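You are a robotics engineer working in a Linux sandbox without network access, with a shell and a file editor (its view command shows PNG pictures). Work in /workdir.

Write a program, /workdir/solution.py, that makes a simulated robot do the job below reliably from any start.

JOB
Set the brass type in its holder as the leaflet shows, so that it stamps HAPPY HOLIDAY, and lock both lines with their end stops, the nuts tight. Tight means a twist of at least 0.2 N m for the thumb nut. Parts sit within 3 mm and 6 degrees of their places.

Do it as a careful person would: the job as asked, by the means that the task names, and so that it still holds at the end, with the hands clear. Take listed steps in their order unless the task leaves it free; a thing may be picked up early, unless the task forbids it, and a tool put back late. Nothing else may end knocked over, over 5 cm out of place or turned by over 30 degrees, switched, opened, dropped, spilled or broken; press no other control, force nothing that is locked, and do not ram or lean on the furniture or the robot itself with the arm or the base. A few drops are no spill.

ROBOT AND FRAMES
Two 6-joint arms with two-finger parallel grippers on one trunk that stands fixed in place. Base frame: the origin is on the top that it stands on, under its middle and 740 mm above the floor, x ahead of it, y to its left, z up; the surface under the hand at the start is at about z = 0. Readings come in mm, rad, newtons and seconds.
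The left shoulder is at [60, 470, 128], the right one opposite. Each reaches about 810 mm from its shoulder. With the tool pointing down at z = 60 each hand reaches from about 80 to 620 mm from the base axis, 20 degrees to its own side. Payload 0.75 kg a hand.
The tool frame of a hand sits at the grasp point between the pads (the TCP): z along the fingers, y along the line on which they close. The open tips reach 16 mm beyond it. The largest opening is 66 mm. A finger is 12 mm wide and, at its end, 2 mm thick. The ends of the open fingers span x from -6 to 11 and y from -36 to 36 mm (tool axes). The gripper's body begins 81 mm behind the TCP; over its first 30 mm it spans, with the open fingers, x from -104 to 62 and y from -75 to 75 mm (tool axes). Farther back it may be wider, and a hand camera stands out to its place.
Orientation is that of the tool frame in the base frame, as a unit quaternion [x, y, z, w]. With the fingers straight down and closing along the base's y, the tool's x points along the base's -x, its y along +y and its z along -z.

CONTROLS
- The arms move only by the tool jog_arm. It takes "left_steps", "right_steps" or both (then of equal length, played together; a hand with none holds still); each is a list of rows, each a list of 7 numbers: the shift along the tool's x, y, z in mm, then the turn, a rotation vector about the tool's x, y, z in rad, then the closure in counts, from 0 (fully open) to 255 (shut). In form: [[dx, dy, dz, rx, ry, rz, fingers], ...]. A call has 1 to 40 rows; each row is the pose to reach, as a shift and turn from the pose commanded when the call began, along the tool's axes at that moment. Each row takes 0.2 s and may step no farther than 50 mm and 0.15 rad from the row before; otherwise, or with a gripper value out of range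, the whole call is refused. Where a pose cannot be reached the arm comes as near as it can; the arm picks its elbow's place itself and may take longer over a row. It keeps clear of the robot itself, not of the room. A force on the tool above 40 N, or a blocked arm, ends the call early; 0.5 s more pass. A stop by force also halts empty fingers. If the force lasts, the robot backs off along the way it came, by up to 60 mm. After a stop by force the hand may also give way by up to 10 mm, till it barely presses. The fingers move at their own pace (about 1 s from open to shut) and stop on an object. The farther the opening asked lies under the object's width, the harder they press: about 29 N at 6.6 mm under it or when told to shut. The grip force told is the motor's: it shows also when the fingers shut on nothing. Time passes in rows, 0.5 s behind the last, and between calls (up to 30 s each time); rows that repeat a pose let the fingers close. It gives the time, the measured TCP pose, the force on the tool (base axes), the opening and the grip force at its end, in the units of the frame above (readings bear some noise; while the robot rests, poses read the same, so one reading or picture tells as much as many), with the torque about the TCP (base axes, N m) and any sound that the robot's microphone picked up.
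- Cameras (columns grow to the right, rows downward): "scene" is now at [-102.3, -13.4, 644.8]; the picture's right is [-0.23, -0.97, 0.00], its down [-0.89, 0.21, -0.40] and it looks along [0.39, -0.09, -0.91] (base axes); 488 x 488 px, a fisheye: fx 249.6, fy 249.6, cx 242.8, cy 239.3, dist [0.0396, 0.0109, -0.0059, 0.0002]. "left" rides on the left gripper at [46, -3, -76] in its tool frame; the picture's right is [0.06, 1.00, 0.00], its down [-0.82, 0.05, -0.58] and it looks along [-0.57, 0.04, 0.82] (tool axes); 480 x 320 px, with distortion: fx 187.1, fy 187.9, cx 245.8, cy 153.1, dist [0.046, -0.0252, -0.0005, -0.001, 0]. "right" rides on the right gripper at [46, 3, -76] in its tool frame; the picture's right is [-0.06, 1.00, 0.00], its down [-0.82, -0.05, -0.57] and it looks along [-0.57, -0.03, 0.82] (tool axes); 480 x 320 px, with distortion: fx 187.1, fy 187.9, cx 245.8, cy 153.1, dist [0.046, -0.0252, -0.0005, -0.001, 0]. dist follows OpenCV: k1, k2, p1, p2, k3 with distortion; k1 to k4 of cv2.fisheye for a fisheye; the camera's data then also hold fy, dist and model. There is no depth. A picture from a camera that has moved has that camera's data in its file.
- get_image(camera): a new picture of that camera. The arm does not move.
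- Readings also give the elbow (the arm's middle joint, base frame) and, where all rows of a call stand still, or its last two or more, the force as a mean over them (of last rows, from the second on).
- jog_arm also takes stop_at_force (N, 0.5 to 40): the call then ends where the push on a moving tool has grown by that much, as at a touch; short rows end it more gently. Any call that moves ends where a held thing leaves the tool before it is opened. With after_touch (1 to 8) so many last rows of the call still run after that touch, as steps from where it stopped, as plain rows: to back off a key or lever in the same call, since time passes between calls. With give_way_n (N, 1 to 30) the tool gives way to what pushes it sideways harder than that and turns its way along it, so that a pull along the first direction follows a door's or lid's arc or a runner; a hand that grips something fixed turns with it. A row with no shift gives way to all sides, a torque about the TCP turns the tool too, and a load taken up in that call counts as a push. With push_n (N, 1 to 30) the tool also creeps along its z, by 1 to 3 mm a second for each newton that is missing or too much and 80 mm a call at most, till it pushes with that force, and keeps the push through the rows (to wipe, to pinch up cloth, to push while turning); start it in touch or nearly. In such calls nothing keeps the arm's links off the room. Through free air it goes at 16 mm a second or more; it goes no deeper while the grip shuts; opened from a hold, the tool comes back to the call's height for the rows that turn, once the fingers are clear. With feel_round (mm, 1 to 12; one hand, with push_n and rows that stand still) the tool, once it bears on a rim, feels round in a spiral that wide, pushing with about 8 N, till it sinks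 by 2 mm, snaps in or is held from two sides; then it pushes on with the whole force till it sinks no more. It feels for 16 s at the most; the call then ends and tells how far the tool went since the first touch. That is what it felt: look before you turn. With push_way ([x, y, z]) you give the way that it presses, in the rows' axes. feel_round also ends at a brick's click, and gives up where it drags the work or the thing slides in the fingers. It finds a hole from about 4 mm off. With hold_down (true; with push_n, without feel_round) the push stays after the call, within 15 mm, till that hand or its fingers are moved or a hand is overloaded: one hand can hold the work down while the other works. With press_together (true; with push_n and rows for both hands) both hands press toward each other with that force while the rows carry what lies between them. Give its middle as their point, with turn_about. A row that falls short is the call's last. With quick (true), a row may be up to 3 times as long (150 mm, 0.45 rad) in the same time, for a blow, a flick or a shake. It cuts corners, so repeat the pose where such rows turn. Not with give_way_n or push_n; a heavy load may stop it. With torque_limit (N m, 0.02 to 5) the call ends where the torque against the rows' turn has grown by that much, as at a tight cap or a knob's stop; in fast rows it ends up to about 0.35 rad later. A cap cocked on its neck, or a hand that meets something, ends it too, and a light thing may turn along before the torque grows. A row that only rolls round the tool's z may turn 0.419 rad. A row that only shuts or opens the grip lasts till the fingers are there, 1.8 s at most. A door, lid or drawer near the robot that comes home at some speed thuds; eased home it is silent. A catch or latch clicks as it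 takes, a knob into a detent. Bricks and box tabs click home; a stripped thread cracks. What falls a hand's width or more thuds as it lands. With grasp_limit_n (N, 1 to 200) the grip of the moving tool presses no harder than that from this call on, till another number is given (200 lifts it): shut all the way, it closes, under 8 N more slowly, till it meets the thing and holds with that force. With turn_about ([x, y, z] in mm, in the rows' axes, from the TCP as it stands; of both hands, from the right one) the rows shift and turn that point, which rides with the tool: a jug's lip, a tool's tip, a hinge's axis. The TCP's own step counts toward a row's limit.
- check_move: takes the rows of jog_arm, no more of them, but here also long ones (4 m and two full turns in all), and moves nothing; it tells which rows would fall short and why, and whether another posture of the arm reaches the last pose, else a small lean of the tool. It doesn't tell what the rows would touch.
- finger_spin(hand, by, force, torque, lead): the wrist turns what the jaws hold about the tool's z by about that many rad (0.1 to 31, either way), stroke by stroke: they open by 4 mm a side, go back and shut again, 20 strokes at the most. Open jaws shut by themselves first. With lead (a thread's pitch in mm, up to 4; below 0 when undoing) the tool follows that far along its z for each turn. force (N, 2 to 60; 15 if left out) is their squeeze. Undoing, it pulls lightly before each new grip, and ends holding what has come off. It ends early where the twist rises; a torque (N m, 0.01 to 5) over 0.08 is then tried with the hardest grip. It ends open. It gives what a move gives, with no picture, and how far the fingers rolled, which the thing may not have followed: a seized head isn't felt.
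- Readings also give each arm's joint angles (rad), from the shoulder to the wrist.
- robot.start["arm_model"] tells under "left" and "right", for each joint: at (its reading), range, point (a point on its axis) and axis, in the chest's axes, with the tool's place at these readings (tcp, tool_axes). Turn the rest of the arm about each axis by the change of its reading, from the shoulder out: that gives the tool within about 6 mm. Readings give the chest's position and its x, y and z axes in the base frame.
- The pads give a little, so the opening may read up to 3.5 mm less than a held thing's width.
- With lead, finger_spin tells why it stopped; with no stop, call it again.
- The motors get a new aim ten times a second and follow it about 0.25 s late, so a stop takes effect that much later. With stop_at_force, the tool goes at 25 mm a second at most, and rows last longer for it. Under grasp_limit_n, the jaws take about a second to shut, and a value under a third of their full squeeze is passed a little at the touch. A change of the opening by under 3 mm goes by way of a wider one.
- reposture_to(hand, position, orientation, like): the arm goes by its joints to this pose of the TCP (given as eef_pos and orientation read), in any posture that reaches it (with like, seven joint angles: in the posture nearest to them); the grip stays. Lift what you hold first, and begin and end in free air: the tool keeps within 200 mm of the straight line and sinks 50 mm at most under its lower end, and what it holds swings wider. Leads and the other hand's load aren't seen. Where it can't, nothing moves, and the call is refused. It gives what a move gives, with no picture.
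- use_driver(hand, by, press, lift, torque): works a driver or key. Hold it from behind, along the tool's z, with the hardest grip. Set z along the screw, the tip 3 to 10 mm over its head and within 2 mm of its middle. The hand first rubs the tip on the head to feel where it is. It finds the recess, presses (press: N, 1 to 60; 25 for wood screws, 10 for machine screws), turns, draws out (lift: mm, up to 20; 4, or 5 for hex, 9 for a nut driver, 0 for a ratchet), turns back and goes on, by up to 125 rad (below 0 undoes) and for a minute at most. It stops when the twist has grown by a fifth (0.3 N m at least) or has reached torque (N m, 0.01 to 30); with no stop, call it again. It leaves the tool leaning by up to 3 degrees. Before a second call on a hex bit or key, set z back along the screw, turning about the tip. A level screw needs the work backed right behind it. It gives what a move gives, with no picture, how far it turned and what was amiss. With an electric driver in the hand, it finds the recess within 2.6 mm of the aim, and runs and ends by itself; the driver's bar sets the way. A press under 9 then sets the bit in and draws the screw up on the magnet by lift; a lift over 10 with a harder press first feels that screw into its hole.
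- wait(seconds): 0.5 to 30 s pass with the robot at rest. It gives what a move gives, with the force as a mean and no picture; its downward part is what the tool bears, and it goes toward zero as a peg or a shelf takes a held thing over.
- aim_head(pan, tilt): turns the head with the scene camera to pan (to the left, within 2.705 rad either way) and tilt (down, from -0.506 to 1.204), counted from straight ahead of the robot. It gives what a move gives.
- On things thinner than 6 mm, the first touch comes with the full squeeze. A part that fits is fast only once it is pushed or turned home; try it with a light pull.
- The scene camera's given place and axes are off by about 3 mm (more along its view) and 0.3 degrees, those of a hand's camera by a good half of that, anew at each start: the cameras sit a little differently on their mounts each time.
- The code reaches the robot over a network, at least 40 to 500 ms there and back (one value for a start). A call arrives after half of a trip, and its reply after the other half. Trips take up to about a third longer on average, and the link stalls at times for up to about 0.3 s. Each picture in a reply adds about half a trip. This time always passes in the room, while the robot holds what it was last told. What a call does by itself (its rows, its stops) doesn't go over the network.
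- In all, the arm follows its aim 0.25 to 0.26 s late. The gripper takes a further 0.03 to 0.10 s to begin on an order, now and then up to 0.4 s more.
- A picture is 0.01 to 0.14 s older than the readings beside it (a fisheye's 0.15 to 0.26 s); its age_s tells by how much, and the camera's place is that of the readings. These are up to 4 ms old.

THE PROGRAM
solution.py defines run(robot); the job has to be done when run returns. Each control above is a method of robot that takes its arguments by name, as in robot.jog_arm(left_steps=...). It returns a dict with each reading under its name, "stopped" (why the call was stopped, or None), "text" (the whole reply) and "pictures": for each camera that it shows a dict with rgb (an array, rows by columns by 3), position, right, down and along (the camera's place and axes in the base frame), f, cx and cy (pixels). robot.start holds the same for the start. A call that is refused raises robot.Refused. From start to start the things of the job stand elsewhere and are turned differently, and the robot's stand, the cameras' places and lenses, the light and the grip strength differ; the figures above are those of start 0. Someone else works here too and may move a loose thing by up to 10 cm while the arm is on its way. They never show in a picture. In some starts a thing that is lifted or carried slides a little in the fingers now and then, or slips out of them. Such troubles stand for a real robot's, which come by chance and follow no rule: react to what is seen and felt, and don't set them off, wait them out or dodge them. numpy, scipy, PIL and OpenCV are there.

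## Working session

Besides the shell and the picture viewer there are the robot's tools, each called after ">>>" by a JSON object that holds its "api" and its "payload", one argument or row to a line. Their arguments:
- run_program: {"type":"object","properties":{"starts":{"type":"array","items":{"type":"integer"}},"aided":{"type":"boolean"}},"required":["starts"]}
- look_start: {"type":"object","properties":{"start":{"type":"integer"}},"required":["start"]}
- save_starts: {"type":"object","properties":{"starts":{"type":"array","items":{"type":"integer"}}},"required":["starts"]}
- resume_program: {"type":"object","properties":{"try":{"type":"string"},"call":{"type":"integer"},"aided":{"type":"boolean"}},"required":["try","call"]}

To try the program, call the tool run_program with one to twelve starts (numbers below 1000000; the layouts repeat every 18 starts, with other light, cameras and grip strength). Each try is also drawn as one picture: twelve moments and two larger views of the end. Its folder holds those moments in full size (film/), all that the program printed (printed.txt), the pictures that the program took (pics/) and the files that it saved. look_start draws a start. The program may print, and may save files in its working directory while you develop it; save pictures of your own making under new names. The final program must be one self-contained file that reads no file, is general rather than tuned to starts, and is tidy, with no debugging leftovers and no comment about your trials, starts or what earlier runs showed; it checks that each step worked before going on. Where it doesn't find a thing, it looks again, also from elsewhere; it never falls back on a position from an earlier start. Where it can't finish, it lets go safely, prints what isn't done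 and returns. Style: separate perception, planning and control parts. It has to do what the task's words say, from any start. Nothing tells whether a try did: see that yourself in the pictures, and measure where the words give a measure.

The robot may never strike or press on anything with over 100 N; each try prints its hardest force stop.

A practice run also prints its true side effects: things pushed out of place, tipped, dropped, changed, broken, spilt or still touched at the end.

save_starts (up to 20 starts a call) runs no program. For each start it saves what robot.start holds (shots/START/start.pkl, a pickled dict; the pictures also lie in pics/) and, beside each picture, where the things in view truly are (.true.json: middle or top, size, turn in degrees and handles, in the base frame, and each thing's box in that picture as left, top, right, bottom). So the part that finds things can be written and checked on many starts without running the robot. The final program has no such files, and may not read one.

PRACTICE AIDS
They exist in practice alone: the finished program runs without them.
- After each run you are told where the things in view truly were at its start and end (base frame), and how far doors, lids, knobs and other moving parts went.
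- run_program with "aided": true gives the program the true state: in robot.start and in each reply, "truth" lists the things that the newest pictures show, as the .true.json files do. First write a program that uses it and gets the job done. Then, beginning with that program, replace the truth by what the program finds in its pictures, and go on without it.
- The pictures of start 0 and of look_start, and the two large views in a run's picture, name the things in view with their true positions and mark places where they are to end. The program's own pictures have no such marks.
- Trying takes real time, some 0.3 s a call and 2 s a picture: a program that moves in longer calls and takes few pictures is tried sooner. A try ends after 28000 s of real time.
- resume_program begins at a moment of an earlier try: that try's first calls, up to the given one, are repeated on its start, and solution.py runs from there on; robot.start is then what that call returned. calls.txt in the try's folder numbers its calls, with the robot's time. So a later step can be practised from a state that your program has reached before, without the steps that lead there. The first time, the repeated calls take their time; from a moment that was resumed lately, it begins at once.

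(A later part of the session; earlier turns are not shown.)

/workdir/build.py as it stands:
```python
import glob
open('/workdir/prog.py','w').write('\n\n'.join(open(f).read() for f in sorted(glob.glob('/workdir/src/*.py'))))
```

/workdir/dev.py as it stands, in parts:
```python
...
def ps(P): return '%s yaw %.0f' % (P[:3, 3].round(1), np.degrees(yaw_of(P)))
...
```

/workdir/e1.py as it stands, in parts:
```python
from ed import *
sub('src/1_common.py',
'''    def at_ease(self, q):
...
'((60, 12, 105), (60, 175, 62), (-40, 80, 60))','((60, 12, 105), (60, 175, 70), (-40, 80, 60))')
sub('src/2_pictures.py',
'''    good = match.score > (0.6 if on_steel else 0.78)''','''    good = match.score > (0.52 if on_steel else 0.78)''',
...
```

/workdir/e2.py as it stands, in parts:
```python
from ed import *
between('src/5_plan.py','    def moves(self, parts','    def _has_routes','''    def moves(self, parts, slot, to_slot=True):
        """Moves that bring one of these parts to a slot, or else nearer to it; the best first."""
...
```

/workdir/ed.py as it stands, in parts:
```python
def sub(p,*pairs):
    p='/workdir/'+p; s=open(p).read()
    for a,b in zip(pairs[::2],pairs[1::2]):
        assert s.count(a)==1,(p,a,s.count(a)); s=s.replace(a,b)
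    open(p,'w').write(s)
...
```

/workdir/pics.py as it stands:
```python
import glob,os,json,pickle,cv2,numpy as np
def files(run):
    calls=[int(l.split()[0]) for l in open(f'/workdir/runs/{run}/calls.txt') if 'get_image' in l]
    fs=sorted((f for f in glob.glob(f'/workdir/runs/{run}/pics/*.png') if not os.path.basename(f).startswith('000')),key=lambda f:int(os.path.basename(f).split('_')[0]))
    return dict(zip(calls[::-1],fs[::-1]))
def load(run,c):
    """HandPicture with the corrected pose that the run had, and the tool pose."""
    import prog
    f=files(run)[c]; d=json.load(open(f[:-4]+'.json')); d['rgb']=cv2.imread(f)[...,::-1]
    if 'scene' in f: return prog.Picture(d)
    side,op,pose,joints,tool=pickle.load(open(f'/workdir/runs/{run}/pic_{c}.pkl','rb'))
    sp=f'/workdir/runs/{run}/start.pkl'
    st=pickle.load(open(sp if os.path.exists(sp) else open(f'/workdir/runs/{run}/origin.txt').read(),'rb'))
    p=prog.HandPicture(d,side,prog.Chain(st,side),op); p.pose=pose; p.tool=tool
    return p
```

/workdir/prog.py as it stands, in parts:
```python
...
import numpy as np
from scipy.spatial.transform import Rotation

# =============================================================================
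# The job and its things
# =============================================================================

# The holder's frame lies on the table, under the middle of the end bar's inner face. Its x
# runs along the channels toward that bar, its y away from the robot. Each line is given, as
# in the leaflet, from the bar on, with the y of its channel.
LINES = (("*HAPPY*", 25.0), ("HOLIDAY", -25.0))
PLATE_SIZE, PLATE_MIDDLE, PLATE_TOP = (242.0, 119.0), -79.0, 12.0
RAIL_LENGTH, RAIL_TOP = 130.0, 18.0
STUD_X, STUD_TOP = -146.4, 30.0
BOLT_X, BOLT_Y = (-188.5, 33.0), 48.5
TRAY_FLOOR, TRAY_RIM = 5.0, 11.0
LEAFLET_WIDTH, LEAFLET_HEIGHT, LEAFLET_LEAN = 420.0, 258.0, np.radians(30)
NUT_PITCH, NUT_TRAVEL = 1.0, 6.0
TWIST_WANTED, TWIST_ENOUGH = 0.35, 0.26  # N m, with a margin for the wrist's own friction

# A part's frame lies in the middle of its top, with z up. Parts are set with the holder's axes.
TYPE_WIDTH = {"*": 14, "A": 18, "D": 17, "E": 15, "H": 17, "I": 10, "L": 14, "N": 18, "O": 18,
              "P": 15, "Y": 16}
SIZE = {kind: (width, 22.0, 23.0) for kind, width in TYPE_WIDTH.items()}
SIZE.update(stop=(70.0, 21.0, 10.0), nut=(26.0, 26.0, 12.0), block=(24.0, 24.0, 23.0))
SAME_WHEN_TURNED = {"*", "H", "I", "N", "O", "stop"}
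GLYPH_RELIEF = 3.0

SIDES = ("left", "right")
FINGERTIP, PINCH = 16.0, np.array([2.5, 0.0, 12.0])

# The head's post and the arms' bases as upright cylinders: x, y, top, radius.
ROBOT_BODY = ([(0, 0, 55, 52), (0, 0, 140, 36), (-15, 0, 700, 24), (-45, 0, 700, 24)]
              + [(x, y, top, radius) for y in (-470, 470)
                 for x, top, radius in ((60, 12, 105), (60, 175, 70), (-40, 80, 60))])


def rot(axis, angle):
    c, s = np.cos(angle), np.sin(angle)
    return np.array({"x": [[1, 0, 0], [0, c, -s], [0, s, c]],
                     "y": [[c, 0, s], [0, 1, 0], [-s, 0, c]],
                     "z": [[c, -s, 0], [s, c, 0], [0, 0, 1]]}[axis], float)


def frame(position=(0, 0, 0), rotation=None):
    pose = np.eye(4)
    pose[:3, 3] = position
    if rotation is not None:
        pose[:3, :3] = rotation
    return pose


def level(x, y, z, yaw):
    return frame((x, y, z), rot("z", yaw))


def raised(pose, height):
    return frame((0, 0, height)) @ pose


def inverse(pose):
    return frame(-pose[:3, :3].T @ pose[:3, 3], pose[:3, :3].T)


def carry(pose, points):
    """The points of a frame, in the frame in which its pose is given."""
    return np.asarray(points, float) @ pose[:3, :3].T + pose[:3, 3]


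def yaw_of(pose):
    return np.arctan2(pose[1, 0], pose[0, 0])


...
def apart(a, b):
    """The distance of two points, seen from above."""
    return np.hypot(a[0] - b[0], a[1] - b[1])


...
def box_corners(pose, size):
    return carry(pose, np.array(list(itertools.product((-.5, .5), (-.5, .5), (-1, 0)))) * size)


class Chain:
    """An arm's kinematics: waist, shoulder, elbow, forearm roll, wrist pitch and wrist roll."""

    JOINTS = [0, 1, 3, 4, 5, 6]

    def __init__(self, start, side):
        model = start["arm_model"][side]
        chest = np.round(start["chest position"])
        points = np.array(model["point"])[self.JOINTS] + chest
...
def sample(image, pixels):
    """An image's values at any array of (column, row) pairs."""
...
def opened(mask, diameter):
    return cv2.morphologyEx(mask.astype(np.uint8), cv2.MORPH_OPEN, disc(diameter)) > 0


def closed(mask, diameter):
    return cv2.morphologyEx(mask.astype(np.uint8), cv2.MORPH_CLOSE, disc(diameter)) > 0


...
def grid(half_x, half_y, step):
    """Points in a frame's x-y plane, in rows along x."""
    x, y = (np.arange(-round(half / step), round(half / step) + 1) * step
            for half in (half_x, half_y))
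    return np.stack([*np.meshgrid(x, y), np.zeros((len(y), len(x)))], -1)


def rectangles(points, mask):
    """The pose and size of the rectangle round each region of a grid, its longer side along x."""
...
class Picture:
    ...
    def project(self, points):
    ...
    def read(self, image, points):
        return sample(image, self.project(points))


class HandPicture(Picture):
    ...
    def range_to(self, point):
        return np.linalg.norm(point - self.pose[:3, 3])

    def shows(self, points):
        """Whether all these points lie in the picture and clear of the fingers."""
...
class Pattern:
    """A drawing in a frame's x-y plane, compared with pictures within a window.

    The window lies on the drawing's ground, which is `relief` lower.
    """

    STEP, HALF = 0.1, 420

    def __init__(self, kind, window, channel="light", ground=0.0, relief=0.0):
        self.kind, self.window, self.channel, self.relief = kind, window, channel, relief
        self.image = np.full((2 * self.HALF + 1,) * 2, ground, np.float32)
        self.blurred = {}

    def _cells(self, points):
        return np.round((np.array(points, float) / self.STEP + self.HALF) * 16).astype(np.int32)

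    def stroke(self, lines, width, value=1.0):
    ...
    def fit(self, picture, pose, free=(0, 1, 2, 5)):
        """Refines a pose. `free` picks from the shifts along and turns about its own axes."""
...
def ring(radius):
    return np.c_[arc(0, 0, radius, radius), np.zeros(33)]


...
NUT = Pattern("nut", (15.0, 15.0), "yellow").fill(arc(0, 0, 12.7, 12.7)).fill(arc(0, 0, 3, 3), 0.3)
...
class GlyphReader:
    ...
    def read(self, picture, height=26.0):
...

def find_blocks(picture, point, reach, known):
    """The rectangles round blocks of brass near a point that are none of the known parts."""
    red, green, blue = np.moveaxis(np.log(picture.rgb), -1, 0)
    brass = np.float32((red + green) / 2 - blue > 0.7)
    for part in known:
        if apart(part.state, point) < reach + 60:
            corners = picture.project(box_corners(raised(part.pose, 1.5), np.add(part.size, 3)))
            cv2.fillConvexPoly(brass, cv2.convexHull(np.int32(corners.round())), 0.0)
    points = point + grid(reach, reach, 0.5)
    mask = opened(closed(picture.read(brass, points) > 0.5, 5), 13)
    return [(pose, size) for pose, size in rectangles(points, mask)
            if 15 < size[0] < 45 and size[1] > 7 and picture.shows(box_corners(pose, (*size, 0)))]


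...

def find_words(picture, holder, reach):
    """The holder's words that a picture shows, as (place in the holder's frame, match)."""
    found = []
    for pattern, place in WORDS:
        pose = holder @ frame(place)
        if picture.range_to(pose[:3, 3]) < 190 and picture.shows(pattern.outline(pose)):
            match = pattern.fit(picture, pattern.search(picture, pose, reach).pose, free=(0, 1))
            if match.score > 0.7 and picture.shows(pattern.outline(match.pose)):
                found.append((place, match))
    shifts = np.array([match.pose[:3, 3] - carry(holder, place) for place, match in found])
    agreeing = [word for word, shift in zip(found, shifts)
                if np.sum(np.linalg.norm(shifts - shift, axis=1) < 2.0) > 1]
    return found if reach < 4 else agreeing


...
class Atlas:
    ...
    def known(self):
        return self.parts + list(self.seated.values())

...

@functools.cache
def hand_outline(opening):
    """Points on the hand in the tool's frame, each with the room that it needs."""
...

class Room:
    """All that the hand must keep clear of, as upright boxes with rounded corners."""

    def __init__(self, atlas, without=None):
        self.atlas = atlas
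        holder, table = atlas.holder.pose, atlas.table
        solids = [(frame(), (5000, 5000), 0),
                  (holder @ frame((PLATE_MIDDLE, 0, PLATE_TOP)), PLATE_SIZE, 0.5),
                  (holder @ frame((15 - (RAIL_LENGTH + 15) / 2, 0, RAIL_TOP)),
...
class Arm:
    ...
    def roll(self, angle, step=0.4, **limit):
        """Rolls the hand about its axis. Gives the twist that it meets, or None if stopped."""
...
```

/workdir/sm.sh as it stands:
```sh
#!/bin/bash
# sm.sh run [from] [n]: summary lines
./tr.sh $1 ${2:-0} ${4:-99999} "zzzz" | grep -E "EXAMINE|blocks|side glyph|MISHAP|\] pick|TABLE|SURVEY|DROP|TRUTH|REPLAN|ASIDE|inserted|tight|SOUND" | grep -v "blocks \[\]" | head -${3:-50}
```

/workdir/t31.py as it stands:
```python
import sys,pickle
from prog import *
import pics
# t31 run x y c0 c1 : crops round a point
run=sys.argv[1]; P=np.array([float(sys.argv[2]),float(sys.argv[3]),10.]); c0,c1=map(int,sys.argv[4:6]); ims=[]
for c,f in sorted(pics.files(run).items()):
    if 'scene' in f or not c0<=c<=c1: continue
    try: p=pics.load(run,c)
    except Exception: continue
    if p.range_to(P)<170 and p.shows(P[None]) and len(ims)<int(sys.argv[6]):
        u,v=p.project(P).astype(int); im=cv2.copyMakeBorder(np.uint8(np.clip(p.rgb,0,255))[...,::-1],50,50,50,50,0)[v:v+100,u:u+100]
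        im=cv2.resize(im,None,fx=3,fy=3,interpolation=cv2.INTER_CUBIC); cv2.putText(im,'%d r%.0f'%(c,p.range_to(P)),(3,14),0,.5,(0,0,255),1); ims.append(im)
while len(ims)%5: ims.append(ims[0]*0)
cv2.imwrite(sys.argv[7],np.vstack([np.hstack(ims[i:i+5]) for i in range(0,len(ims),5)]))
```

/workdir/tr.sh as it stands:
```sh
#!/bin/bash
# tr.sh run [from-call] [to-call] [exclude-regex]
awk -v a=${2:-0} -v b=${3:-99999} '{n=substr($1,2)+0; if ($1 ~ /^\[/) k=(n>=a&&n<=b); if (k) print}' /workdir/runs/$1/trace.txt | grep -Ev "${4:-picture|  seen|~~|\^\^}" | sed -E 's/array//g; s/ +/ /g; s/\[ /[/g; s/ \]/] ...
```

```bash
cd /workdir && for s in 0 9 11 7; do echo == $s; grep -E "MISHAP|Traceback|Error" runs/016_start$s/trace.txt | cut -c1-200 | head -12; cat runs/016_start$s/printed.txt | tail -2 | cut -c1-200; done; W=170 ./sm.sh 016_start0 343 30
```

```text
== 0
[477 988s] MISHAP the right arm stopped: stopped in row 38 (right hand): the force on the tool passed its limit at 44 N (the readings are from after the stop); the commanded pose is now the measured o
[576 1248s] MISHAP the right arm stopped: stopped in row 39 (right hand): the force on the tool passed its limit at 42 N (the readings are from after the stop); the commanded pose is now the measured 
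[675 1505s] MISHAP the right arm stopped: stopped in row 38 (right hand): the force on the tool passed its limit at 40 N (the readings are from after the stop); the commanded pose is now the measured 
[774 1764s] MISHAP the right arm stopped: stopped in row 38 (right hand): the force on the tool passed its limit at 44 N (the readings are from after the stop); the commanded pose is now the measured 
[847 1973s] Traceback (most recent call last):
SystemExit: dev time cap
calls 847 sim 1973 real 2708
== 9
[783 1566s] MISHAP no way to bring O to its place
[944 1863s] MISHAP the left arm stopped: stopped in row 6 (left hand): the force on the tool passed its limit at 44 N (the readings are from after the stop); the commanded pose is now the measured one
[955 1883s] Traceback (most recent call last):
SystemExit: dev time cap
calls 955 sim 1883 real 2720
== 11
[219 330s] MISHAP the left arm stopped: stopped in row 8 (left hand): the held thing left the tool; the commanded pose is now the measured one
[258 411s] MISHAP the left arm stopped: stopped in row 10 (left hand): the held thing left the tool; the commanded pose is now the measured one
[838 1588s] MISHAP no way to bring O to its place
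[941 1785s] MISHAP something is in the left hand's way
[974 1863s] Traceback (most recent call last):
SystemExit: dev time cap
calls 974 sim 1863 real 2702
== 7
[343 652s] TABLE parts HPPHNYAYAE*n*s unexplained [('block', ([570., -432.])), ('block', ([248., -160.])), ('block', ([232., 122.])), ('block', ([130., 180.])), ('block',
[343 652s] TRUTH [('l', [474.0, 440.0, 7.0], 90, 131.0), ('i', [573.0, -436.0, 5.0], 90, 35.0), ('d', [219.0, 119.0, 21.0], 90, -158.0)]
[350 673s] blocks [('[218. 120.1 25.] yaw 22', ([22.5, 20.]))]
[399 816s] EXAMINE [232. 122. 38. 0.] []
[403 826s] pick right O standing [250.6 -162.3 28.] yaw -103 tilt 0 gap 7 cost 0.0 final
[426 874s] inserted -0.555690886060141
[438 898s] TABLE parts HPPHNYAYAE*n*sns unexplained [('block', ([572., -432.])), ('block', ([232., 122.])), ('block', ([480., 440.]))]
[438 898s] TRUTH [('l', [474.0, 440.0, 7.0], 90, 131.0), ('d', [219.0, 119.0, 21.0], 90, -158.0)]
[477 988s] MISHAP the right arm stopped: stopped in row 38 (right hand): the force on the tool passed its limit at 44 N (the readings are from after the stop); the comman
[483 998s] TABLE parts HPPHNYAYAE*n*sns unexplained [('block', ([572., -432.])), ('block', ([232., 122.])), ('block', ([480., 440.]))]
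[483 998s] TRUTH [('l', [474.0, 440.0, 7.0], 90, 131.0), ('i', [573.0, -436.0, 5.0], 90, 35.0), ('d', [219.0, 119.0, 21.0], 90, -158.0)]
[497 1040s] blocks [('[220.7 121.8 25.1] yaw -70', ([19.94, 17.16]))]
[532 1144s] EXAMINE [232. 122. 38. 0.] []
[537 1156s] TABLE parts HPPHNYAYAE*n*sns unexplained [('block', ([572., -432.])), ('block', ([232., 122.])), ('block', ([480., 440.]))]
[537 1156s] TRUTH [('l', [474.0, 440.0, 7.0], 90, 131.0), ('i', [573.0, -436.0, 5.0], 90, 35.0), ('d', [219.0, 119.0, 21.0], 90, -158.0)]
[576 1248s] MISHAP the right arm stopped: stopped in row 39 (right hand): the force on the tool passed its limit at 42 N (the readings are from after the stop); the comma
[582 1257s] TABLE parts HPPHNYAYAE*n*sns unexplained [('block', ([572., -432.])), ('block', ([232., 122.])), ('block', ([480., 440.]))]
[582 1257s] TRUTH [('l', [474.0, 440.0, 7.0], 90, 131.0), ('i', [573.0, -436.0, 5.0], 90, 35.0), ('d', [219.0, 119.0, 21.0], 90, -158.0)]
[596 1300s] blocks [('[221. 122. 25.1] yaw -68', ([19.81, 16.01]))]
[631 1403s] EXAMINE [232. 122. 38. 0.] []
[636 1415s] TABLE parts HPPHNYAYAE*n*sns unexplained [('block', ([572., -432.])), ('block', ([232., 122.])), ('block', ([478., 438.]))]
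[636 1415s] TRUTH [('l', [474.0, 440.0, 7.0], 90, 131.0), ('i', [573.0, -436.0, 5.0], 90, 35.0), ('d', [219.0, 119.0, 21.0], 90, -158.0)]
[675 1505s] MISHAP the right arm stopped: stopped in row 38 (right hand): the force on the tool passed its limit at 40 N (the readings are from after the stop); the comma
[681 1515s] TABLE parts HPPHNYAYAE*n*sns unexplained [('block', ([572., -432.])), ('block', ([232., 122.])), ('block', ([478., 438.]))]
[681 1515s] TRUTH [('l', [474.0, 440.0, 7.0], 90, 131.0), ('i', [573.0, -436.0, 5.0], 90, 35.0), ('d', [219.0, 119.0, 21.0], 90, -158.0)]
[695 1558s] blocks [('[221.1 122.2 25.1] yaw -69', ([20.22, 15.42]))]
[730 1660s] EXAMINE [232. 122. 38. 0.] []
[735 1672s] TABLE parts HPPHNYAYAE*n*sns unexplained [('block', ([572., -432.])), ('block', ([232., 122.])), ('block', ([480., 440.]))]
[735 1672s] TRUTH [('l', [474.0, 440.0, 7.0], 90, 131.0), ('i', [573.0, -436.0, 5.0], 90, 35.0), ('d', [219.0, 119.0, 21.0], 90, -158.0)]
[774 1764s] MISHAP the right arm stopped: stopped in row 38 (right hand): the force on the tool passed its limit at 44 N (the readings are from after the stop); the comma
```

```bash
cd /workdir && W=200 ./tr.sh 016_start0 466 480 "  seen|CANNOT" | cut -c1-200; sed -n 470,478p runs/016_start0/calls.txt | cut -c1-100; echo; W=200 ./tr.sh 016_start9 925 946 "  seen|CANNOT" | cut -c1-200; echo;  W=200 ./tr.sh 016_start11 925 943 "  seen|CANNOT" | cut -c1-200; ls runs/016_start7 | grep -v pkl; tail -3 runs/016_start7/trace.txt | cut -c1-200; tail -2 runs/016_start7/calls.txt
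```

```text
[466 977s] picture right [575. -433.2 91.1] yaw -60
[466 977s] mark nut -0.09 None
[477 988s] REPLY jog_arm stopped in row 38 (right hand): the force on the tool passed its limit at 44 N (the readings are from after the stop); the commanded pose is now the measured one | stops so fa
[477 988s] MISHAP the right arm stopped: stopped in row 38 (right hand): the force on the tool passed its limit at 44 N (the readings are from after the stop); the commanded pose is now the measured o
[477 988s] === checkpoint afresh
470 978.2 s check_move
471 978.5 s check_move
472 978.8 s check_move
473 979.1 s check_move
474 979.4 s check_move
475 979.8 s check_move
476 980.0 s check_move
477 988.3 s jog_arm
478 989.2 s reposture_to

[933 1833s] pick left block lying [65.4 224.3 23.] yaw 60 tilt -34 gap 7 cost 2.8 relay [29.8 262.4 16.] yaw 60
[936 1845s] picture left [69.1 229.7 83.9] yaw 60
[938 1849s] go z 48.6 miss [0.8 -0.07 0.66] [-0.22 0.15 -0.04] F [-1.0, 2.0, -2.2] op 24.6
[938 1849s] settle [-0.07 -0.8 0.66] -> [-0.07 -0.8 0.66] [-0.22 0.15 -0.04] n 0
[939 1852s] go z 21.8 miss [-9.96 -3.61 -12.6] [2.99 0.91 0.11] F [-1.1, 14.0, 30.7] op 24.2
[944 1863s] REPLY jog_arm stopped in row 6 (left hand): the force on the tool passed its limit at 44 N (the readings are from after the stop); the commanded pose is now the measured one | stops so far
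[944 1863s] MISHAP the left arm stopped: stopped in row 6 (left hand): the force on the tool passed its limit at 44 N (the readings are from after the stop); the commanded pose is now the measured one
[944 1863s] === checkpoint afresh

[926 1760s] picture left [300. 132.4 106.] yaw 120
[926 1760s] blocks [('[294.4 151.7 34.] yaw -82', ([16.62, 14.36]))]
[926 1760s] EXAMINE [294.36 151.67 38. -0.] [('block', ([294.36, 151.67, 38. , -1.43]), ([16.6, 14.4, 23.]))]
[928 1760s] pick left block lying [294.4 151.7 38.] yaw -82 tilt 0 gap 7 cost 0.0 relay [200. 100. 23.] yaw -60
[931 1764s] picture left [294.2 148.1 83.1] yaw 98
[933 1768s] go z 60.0 miss [2.07 0.43 1.32] [-0.22 -0.13 -0.01] F [-1.7, 2.9, -2.3] op 28.0
[934 1770s] settle [0.43 -2.07 1.32] -> [0.12 0.23 1.45] [0.35 0.07 -0.04] n 1
[935 1773s] go z 41.5 miss [-1.09 -0.75 -9.98] [0.67 0.62 0.61] F [-6.3, 8.6, 16.9] op 28.3
[941 1785s] settle [-0.75 1.1 -9.98] -> [-0.53 2.79 -10.06] [1.21 0.79 0.4] n 6
[941 1785s] MISHAP something is in the left hand's way
[941 1785s] === checkpoint afresh
calls.txt
film
film.png
pics
printed.txt
solution.py
trace.txt
[980 1893s]   picture right [ 249.7 -318.9   87.3] yaw -150
[980 1893s]   seen NY parts 20 unexpl 0 words 10 off [ 0.83 -0.03  0.5  -2.47  0.1   1.92] [0.42 0.6  0.62] holder [367.25  22.02] -90.27
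[980 1893s]   blocks []
980 1892.9 s get_image
981 1894.0 s check_move
```

View /workdir/runs/016_start0/film.png

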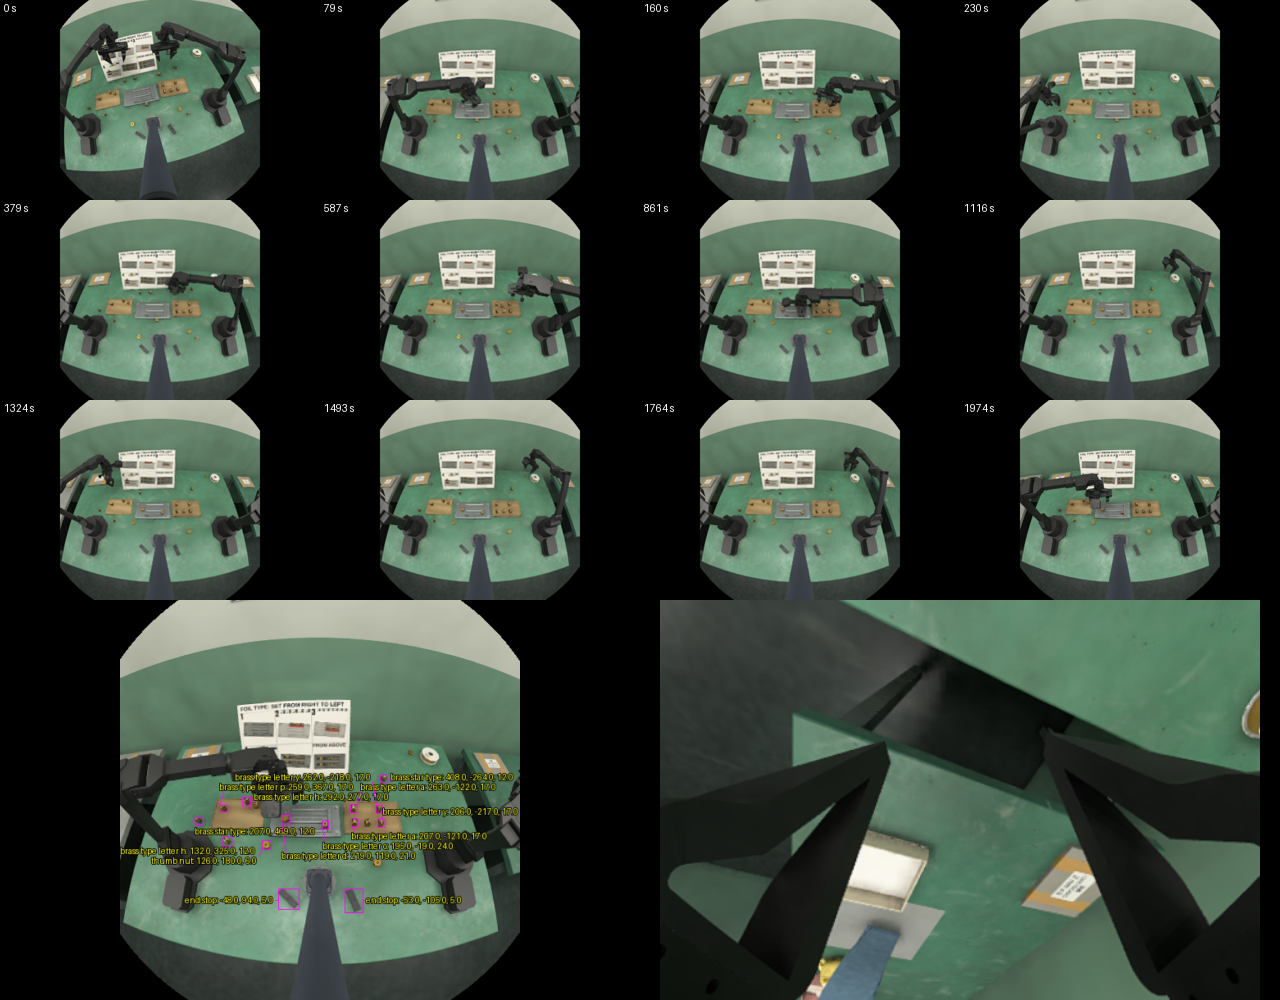

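```bash
cd /workdir && grep -n "REPLY jog_arm stopped in row 38" runs/016_start0/trace.txt | head -1 | cut -c1-700; cat > t32.py <<'E'
import sys,pickle
from prog import *
import pics
ims=[]
for s in (0,3,4,6,7,8,9,10,11,13):
    run='016_start%d'%s
    c=[c for c,f in sorted(pics.files(run).items()) if 'scene' in f][0]
    p=pics.load(run,c)
    pts=grid(550,900,4)+(350,0,0)
    im=np.uint8(np.clip(p.read(p.rgb,pts)*1.2,0,255))[...,::-1]
    im=np.ascontiguousarray(im.transpose(1,0,2)[::-1,::-1])
    for x in range(0,900,200): cv2.line(im,(0,(900-x)//4),(14,(900-x)//4),(0,0,255),1); cv2.putText(im,str(x),(15,(900-x)//4+4),0,.35,(0,0,255))
    for y in range(-800,900,200): cv2.line(im,((900-y)//4,270),((900-y)//4,260),(0,0,255),1)
    cv2.putText(im,str(s),(400,20),0,.6,(0,0,255),2); ims.append(im)
while len(ims)%3: ims.append(ims[0]*0)
cv2.imwrite('v/a.png',np.vstack([np.hstack(ims[i:i+3]) for i in range(0,len(ims),3)]))
E
python3 t32.py
```

```text
341:[477 988s] REPLY jog_arm stopped in row 38 (right hand): the force on the tool passed its limit at 44 N (the readings are from after the stop); the commanded pose is now the measured one | stops so far: 1, the hardest at 44 N / stopped in row 38 (right hand): the force on the tool passed its limit at 44 N (the readings are from after the stop); the commanded pose is now the measured one
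```

View /workdir/v/a.png

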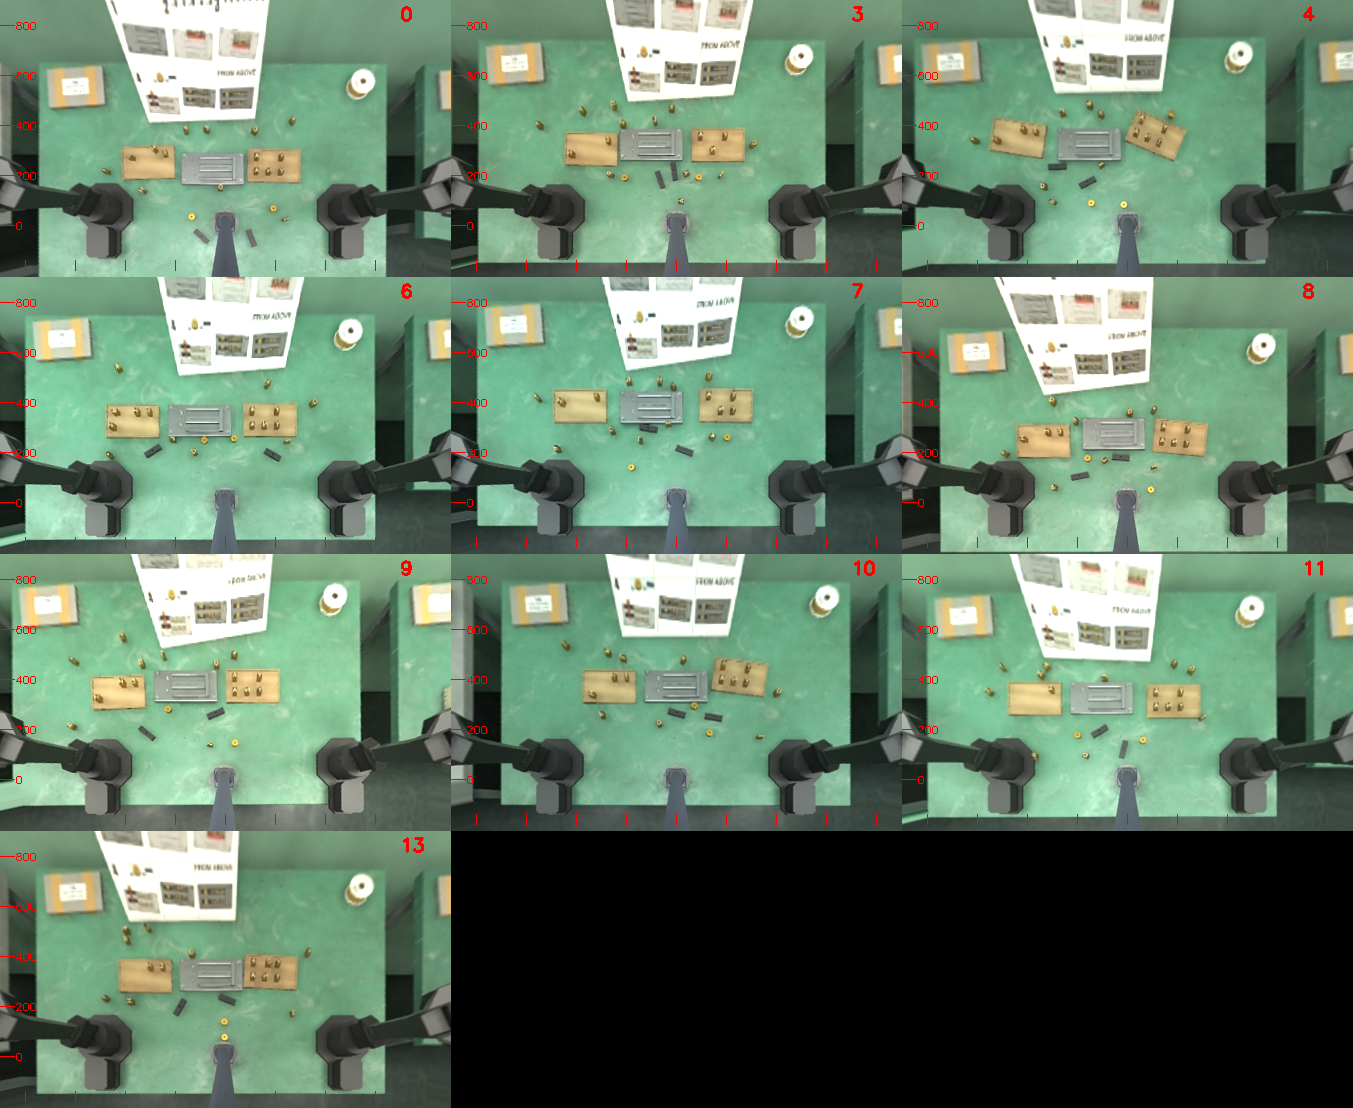

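```bash
cd /workdir && sed -i 's/<170 and/<190 and/' t31.py && python3 t31.py 016_start4 179 64 240 900 5 v/a.png; python3 t31.py 016_start8 425 372 400 900 5 v/b.png; python3 t31.py 016_start10 329 -444 300 900 5 v/c.png; python3 t31.py 016_start8 246 96 400 900 5 v/d.png;  python3 -c "
import cv2,numpy as np
cv2.imwrite('v/a.png',np.vstack([i for i in map(cv2.imread,('v/a.png','v/b.png','v/c.png','v/d.png')) if i is not None]))"; grep TABLE runs/016_start8/trace.txt | sed -n 2,3p | cut -c1-330;  grep TABLE runs/016_start4/trace.txt | sed -n 2p | cut -c1-330; grep TABLE runs/016_start9/trace.txt | sed -n 2,3p | cut -c1-330
```

```text
[492 506s] TABLE parts HEPHNYAA*YnP*ns unexplained [('block', array([ 158., -302.])), ('block', array([ 264., -176.])), ('block', array([254., 104.])), ('block', array([364., 328.]))]
[541 625s] TABLE parts HEPHNYAA*YnP*nsD unexplained [('block', array([ 158., -302.])), ('block', array([ 264., -176.])), ('block', array([254., 102.]))]
[266 496s] TABLE parts HEHPYYANA**Pns unexplained [('block', array([ 432., -172.])), ('block', array([166., -72.])), ('block', array([246., -24.])), ('block', array([436., 364.])), ('block', array([302., 430.]))]
[269 457s] TABLE parts HNYAAYPH*Pn*s unexplained [('block', array([448., 122.])), ('block', array([ 92., 154.])), ('block', array([202., 200.])), ('block', array([ 68., 228.])), ('block', array([364., 368.])), ('stop', array([ 574., -571.])), ('stop', array([122., 185.]))]
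[339 615s] TABLE parts HNYAAYPH*Pn*sn unexplained [('block', array([448., 122.])), ('block', array([ 92., 154.])), ('block', array([ 68., 228.])), ('block', array([364., 368.])), ('stop', array([122., 185.]))]Traceback (most recent call last):
  File "/workdir/t31.py", line 14, in <module>
    cv2.imwrite(sys.argv[7],np.vstack([np.hstack(ims[i:i+5]) for i in range(0,len(ims),5)]))
                            ~~~~~~~~~^^^^^^^^^^^^^^^^^^^^^^^^^^^^^^^^^^^^^^^^^^^^^^^^^^^^^^
    return _nx.concatenate(arrs, 0, dtype=dtype, casting=casting)
           ~~~~~~~~~~~~~~~^^^^^^^^^^^^^^^^^^^^^^^^^^^^^^^^^^^^^^^
ValueError: need at least one array to concatenate
```

View /workdir/v/a.png

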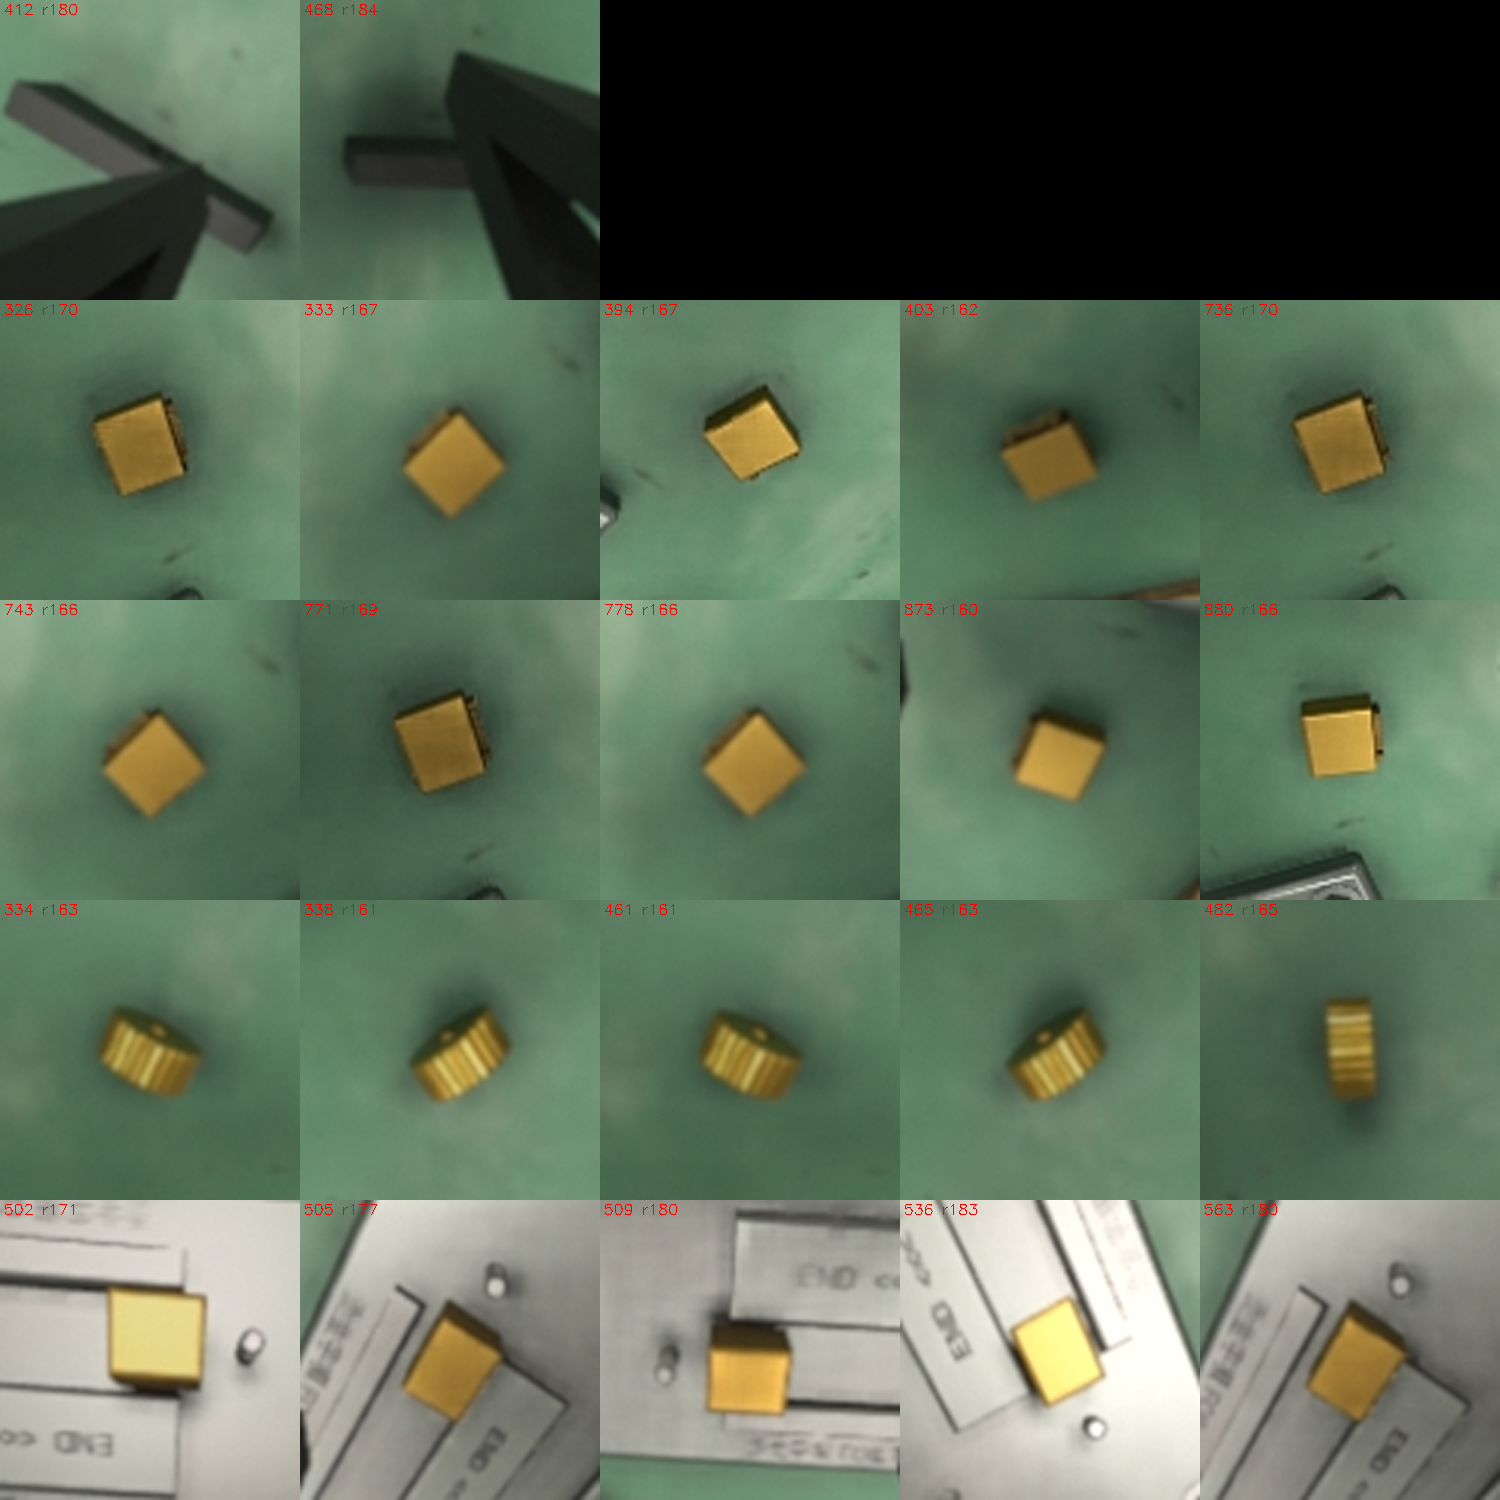

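```bash
cd /workdir && cat ed.py && cp -r src src_bak3
cat > e3.py <<'E'
from ed import *
# ---- common
sub('1_common', '''from scipy.spatial.transform''', '''from scipy.optimize import minimize
from scipy.spatial.transform''')
src=open('src/5_plan.py').read()
a=src.index('@functools.cache'); b=src.index('class Room:')
outline=src[a:b]
open('src/5_plan.py','w').write(src[:a]+src[b:])
sub('1_common','class Chain:',outline+'class Chain:')
sub('1_common','''NUT_PITCH, NUT''','''LEAFLET_TO_WALL = 200.0  # at the least, from its foot
NUT_PITCH, NUT''')
# ---- pattern memory
sub('2_pictures','''    STEP, HALF = 0.1, 420
''','''    STEP = 0.1
''')
sub('2_pictures','''        self.image = np.full((2 * self.HALF + 1,) * 2, ground, np.float32)
''','''        self.middle = np.round(np.add(window, 5) / self.STEP).astype(int)
        self.image = np.full(2 * self.middle[::-1] + 1, ground, np.float32)
''')
sub('2_pictures','self.STEP + self.HALF) * 16','self.STEP + self.middle) * 16')
sub('2_pictures','self.STEP + self.HALF)\n','self.STEP + self.middle)\n')
src=open('src/2_pictures.py').read()
a=src.index('def find_blocks('); b=src.index('def find_words(')
src=src[:a]+src[b:]+'''

# =============================================================================
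# Perception: parts that have fallen over
# =============================================================================

def stuff(picture, kind, point, known):
    """How surely each pixel shows a stop's dark steel, or a block's brass, from -1 to 1.

    The fingers and the known parts count neither way.
    """
    red, green, blue = np.moveaxis(np.log(picture.rgb), -1, 0)
    yellow = (red + green) / 2 - blue
    if kind == "stop":
        dark = np.median(picture.read(green, point + ring(50))) - green
        grey = np.minimum(0.25 - np.abs(yellow), 0.17 - np.abs(green - red))
        likeness = np.maximum(np.minimum(grey, dark - 0.3), dark - 0.9)
    else:
        likeness = np.maximum(yellow - 0.7, np.minimum(yellow - 0.35, 3 * (green - red + 0.1)))
    likeness = np.clip(np.float32(8 * likeness), -1, 1)
    hand = hand_outline(picture.opening)[:, :3]
    hidden = [carry(picture.pose @ inverse(picture.mount),
                    hand[(hand[:, 2] > -50) & (sign * hand[:, 1] > 0)]) for sign in (-1, 1)]
    hidden += [box_corners(raised(part.pose, 1.5), np.add(part.size, 3))
               for part in known if apart(part.state, point) < 130]
    for corners in hidden:
        cv2.fillConvexPoly(likeness, cv2.convexHull(np.int32(picture.project(corners).round())), 0)
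    return likeness


def find_outlines(picture, kind, point, known):
    """The rectangles round unknown stops or blocks near a point, the nearest first."""
    points = point + grid(70, 70, 0.5)
    mask = opened(closed(picture.read(stuff(picture, kind, point, known), points) > 0, 5), 13)
    least, most = (45, 95) if kind == "stop" else (14, 45)
    return sorted(((pose, size) for pose, size in rectangles(points, mask)
                   if least < size[0] < most and picture.shows(pose[None, :3, 3])),
                  key=lambda outline: apart(outline[0][:3, 3], point))


def fit_box(pictures, kind, outline, floor, known):
    """The pose and size of the box on a floor that best covers a thing in all pictures."""
    pose, size = outline
    row_sums = [np.cumsum(stuff(picture, kind, pose[:3, 3], known), 1) for picture in pictures]
    shares = np.linspace(0.02, 0.98, 25)[:, None, None]

    def box(values):
        x, y, height, turn, length, width = values
        return level(x, y, floor + height, turn / size[0]), np.array([length, width, height])

    def uncovered(values):
        total = 0.0
        for picture, sums in zip(pictures, row_sums):
            hull = cv2.convexHull(np.float32(picture.project(box_corners(*box(values)))))[:, 0]
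            edges = np.roll(hull, -1, 0) - hull
            total -= sample(sums, hull + shares * edges - (0.5, 0)).mean(0) @ edges[:, 1]
        return total

    guesses = np.array([[*pose[:2, 3], 16, (yaw_of(pose) + turn) * size[0], *size]
                        for turn in (0, -0.4, 0.4)])
    fits = [minimize(uncovered, guess, method="Nelder-Mead", options={
        "initial_simplex": guess + 4 * np.eye(7, 6), "xatol": 0.1, "fatol": 1}) for guess in guesses]
    return box(min(fits, key=lambda fit: fit.fun).x)


def side_contrast(pictures, pose, size):
    """How patchy a box's side toward its x is, in the picture that faces it best."""
    side = pose @ frame((size[0] / 2, 0, -size[2] / 2), rot("y", np.pi / 2))

    def facing(picture):
        return carry(inverse(side), picture.pose[:3, 3])[2] / picture.range_to(side[:3, 3])

    picture = max(pictures, key=facing)
    points = carry(side, grid(max(size[2] / 2 - 2.5, 1), max(size[1] / 2 - 2.5, 1), 0.5))
    light = np.log(picture.read(picture.channel["light"], points))
    return np.ptp(np.percentile(light, (10, 90))) * (facing(picture) > 0.35)


def find_fallen(pictures, kind, outline, floor, known):
    """A fallen part's pose and size. A block's x points to its glyph, or else across it."""
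    pose, size = fit_box(pictures, kind, outline, floor, known)
    turned = [(pose @ level(0, 0, 0, quarters * np.pi / 2), size[[1, 0, 2]] if quarters % 2 else size)
              for quarters in range(4)]
    if kind == "stop":
        return max(turned, key=lambda box: box[1][0])
    contrasts = [side_contrast(pictures, *box) * (box[1][0] > 17) for box in turned]
    if max(contrasts) > 0.6:
        return turned[np.argmax(contrasts)]
    return min(turned, key=lambda box: box[1][0])
'''
open('src/2_pictures.py','w').write(src)
E
python3 e3.py && python3 build.py && python3 - <<'E'
import re
print([ (i,len(l)) for i,l in enumerate(open('/workdir/prog.py')) if len(l)>101])
E
```

```text
def sub(p,*pairs):
    p='/workdir/'+p; s=open(p).read()
    for a,b in zip(pairs[::2],pairs[1::2]):
        assert s.count(a)==1,(p,a,s.count(a)); s=s.replace(a,b)
    open(p,'w').write(s)
def between(p,first,last,new):
    """Replaces from the start of `first` up to the start of `last`."""
    p='/workdir/'+p; s=open(p).read(); assert s.count(first)==1,(first,s.count(first)); i=s.index(first); j=s.index(last,i+1) if last else len(s)
    open(p,'w').write(s[:i]+new+s[j:])Traceback (most recent call last):
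  File "/workdir/e3.py", line 3, in <module>
    sub('1_common', '''from scipy.spatial.transform''', '''from scipy.optimize import minimize
    ~~~^^^^^^^^^^^^^^^^^^^^^^^^^^^^^^^^^^^^^^^^^^^^^^^^^^^^^^^^^^^^^^^^^^^^^^^^^^^^^^^^^^^^^^^
    from scipy.spatial.transform''')
    ^^^^^^^^^^^^^^^^^^^^^^^^^^^^^^^^
  File "/workdir/ed.py", line 2, in sub
    p='/workdir/'+p; s=open(p).read()
                       ~~~~^^^
FileNotFoundError: [Errno 2] No such file or directory: '/workdir/1_common'
```

```bash
cd /workdir && sed -i "s#p='/workdir/'+p;#p=path(p);#" ed.py && sed -i '1i def path(p): return "/workdir/"+(p if "." in p else "src/%s.py"%p)' ed.py && python3 e3.py && python3 build.py && cat > t33.py <<'E'
import sys,pickle,time
import dev
from prog import *
import pics
np.set_printoptions(suppress=True,linewidth=200,precision=1)
cases=[('016_start4',(436,-173),0,155,320,900,'block'),('016_start4',(246,-24),0,-13,320,900,'block'),('016_start10',(329,-444),0,0,320,900,'block'),('016_start10',(187,-231),0,113,320,520,'block'),
('016_start8',(246,96),15,0,492,900,'block'),('016_start8',(154,-307),0,-94,492,900,'block'),('016_start8',(264,-181),5,90,492,900,'block'),('016_start0',(219,119),15,-158,343,900,'block'),('016_start0',(474,440),0,131,343,900,'block'),
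('016_start9',(447,113),0,-30,269,800,'block'),('016_start9',(67,222),0,58,269,930,'block'),('016_start9',(367,365),5,-45,269,800,'block'),('016_start9',(121,178),0,50,269,800,'stop'),('016_start13',(317,-4),15,134,244,900,'block'),('016_start3',(348,354),5,-30,309,600,'block'),('016_start7',(410,406),5,-2,287,700,'block')]
import glob
ims=[]
for run,pt,floor,yaw,c0,c1,kind in cases:
    P=np.array([*pt,floor+15.]); ps=[]
    ck=sorted((int(f.split('ck_')[1][:-4]),f) for f in glob.glob('runs/%s/ck_*.pkl'%run))
    job=pickle.load(open([f for c,f in ck if c>c0][0],'rb')); known=[p for p in job.atlas.known() if p.posture=='standing']
    for c,f in sorted(pics.files(run).items()):
        if 'scene' in f or not c0<=c<=c1: continue
        p=pics.load(run,c)
        if p.range_to(P)<185 and p.shows(P[None]) and all(np.linalg.norm(p.pose[:3,3]-q.pose[:3,3])>25 for q in ps): ps.append(p)
    ps.sort(key=lambda p:apart(p.pose[:3,3],P)); ps=ps[:1]+ps[1:][-4:]
    if not ps: print(run,pt,'no pics'); continue
    o=find_outlines(ps[0],kind,P,known)
    if not o: print(run,pt,'no outline'); continue
    t=time.time(); pose,size=find_fallen(ps,kind,o[0],floor,known)
    print(run,pt,yaw,len(ps),'->',pose[:3,3],'%.0f'%np.degrees(yaw_of(pose)),size,np.round([side_contrast(ps,pose@level(0,0,0,q*np.pi/2),size[[1,0,2]] if q%2 else size) for q in range(4)],2)*10,'%.1fs'%(time.time()-t))
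    row=[]
    for p in (ps+[ps[0]]*5)[:5]:
        u,v=p.project(P).astype(int); im=cv2.copyMakeBorder(np.uint8(np.clip(p.rgb,0,255))[...,::-1],35,35,35,35,0)[v:v+70,u:u+70]
        im=cv2.resize(im,None,fx=2.2,fy=2.2,interpolation=cv2.INTER_CUBIC)
        for k,q in enumerate((p.project(box_corners(pose,size))-(u-35,v-35)+.5)*2.2-.5): cv2.circle(im,tuple(q.round().astype(int)),1,(0,0,255) if k>=4 else (255,0,0),-1)
        row.append(im)
    ims.append(np.hstack(row))
if len(ims)%2: ims.append(ims[0]*0)
cv2.imwrite('v/a.png',np.vstack([np.hstack(ims[i:i+2]) for i in range(0,len(ims),2)]))
E
python3 t33.py
```

```text
016_start4 (436, -173) 155 5 -> [ 433.8 -177.3   19.7] -27 [21.1 21.9 19.7] [0.  2.7 1.8 0. ] 1.5s
016_start4 (246, -24) -13 5 -> [248.2 -26.9  11. ] -15 [21.3 21.5 11. ] [2.8 4.9 4.  5.7] 1.3s
016_start10 (329, -444) 0 5 -> [ 339.6 -435.    -0. ] 94 [-0.  0. -0.] [0.1 0.1 0.  0. ] 1.5s
016_start10 (187, -231) 113 3 -> [ 183.7 -232.    13.1] 23 [21.9 22.3 13.1] [0. 0. 0. 0.] 1.1s
016_start8 (246, 96) 0 5 -> [246.2  97.8  34.1] -179 [16.3 20.2 19.1] [0.  2.  0.  1.7] 1.4s
016_start8 (154, -307) -94 5 -> [ 153.8 -305.    24.2] 89 [13.4 21.  24.2] [0.  0.  0.  2.4] 1.4s
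016_start8 (264, -181) 90 5 -> [ 264.2 -180.5   14.8] 81 [20.5 21.7  9.8] [7.8 0.  1.9 0. ] 1.3s
016_start0 (219, 119) -158 4 -> [218.2 119.5  29.1] 112 [19.  20.8 14.1] [0. 0. 0. 0.] 1.1s
016_start0 (474, 440) 131 2 -> [472.6 441.7  15.1] 124 [20.9 21.1 15.1] [0. 0. 0. 0.] 0.5s
016_start9 (447, 113) -30 5 -> [449.4 110.2  22.3] 151 [18.2 21.9 22.3] [0.  1.6 0.  0. ] 1.8s
016_start9 (67, 222) 58 5 -> [ 71.3 222.2  16.3] -112 [21.7 21.9 16.3] [9.  1.7 1.6 0. ] 1.5s
016_start9 (367, 365) -45 5 -> [370.9 364.6  14.5] -77 [22.2 22.3  9.5] [0.  2.1 0.  0.6] 1.2s
016_start9 (121, 178) 50 5 -> [124.6 175.8  16.4] 51 [67.3 20.5 16.4] [0.  7.5 0.  0. ] 2.0s
016_start13 (317, -4) 134 4 -> [315.6  -0.1  36.5] -159 [20.3 19.1 21.5] [6.5 0.  0.  1.3] 0.8s
016_start3 (348, 354) -30 5 -> [347.1 356.5  23.8] 13 [-0.  22.2 18.8] [10.6  0.1  0.2  0. ] 1.3s
016_start7 (410, 406) -2 5 -> [409.8 405.8  19.1] -178 [20.7 21.8 14.1] [10.   1.7  1.9  1.5] 1.1s
```

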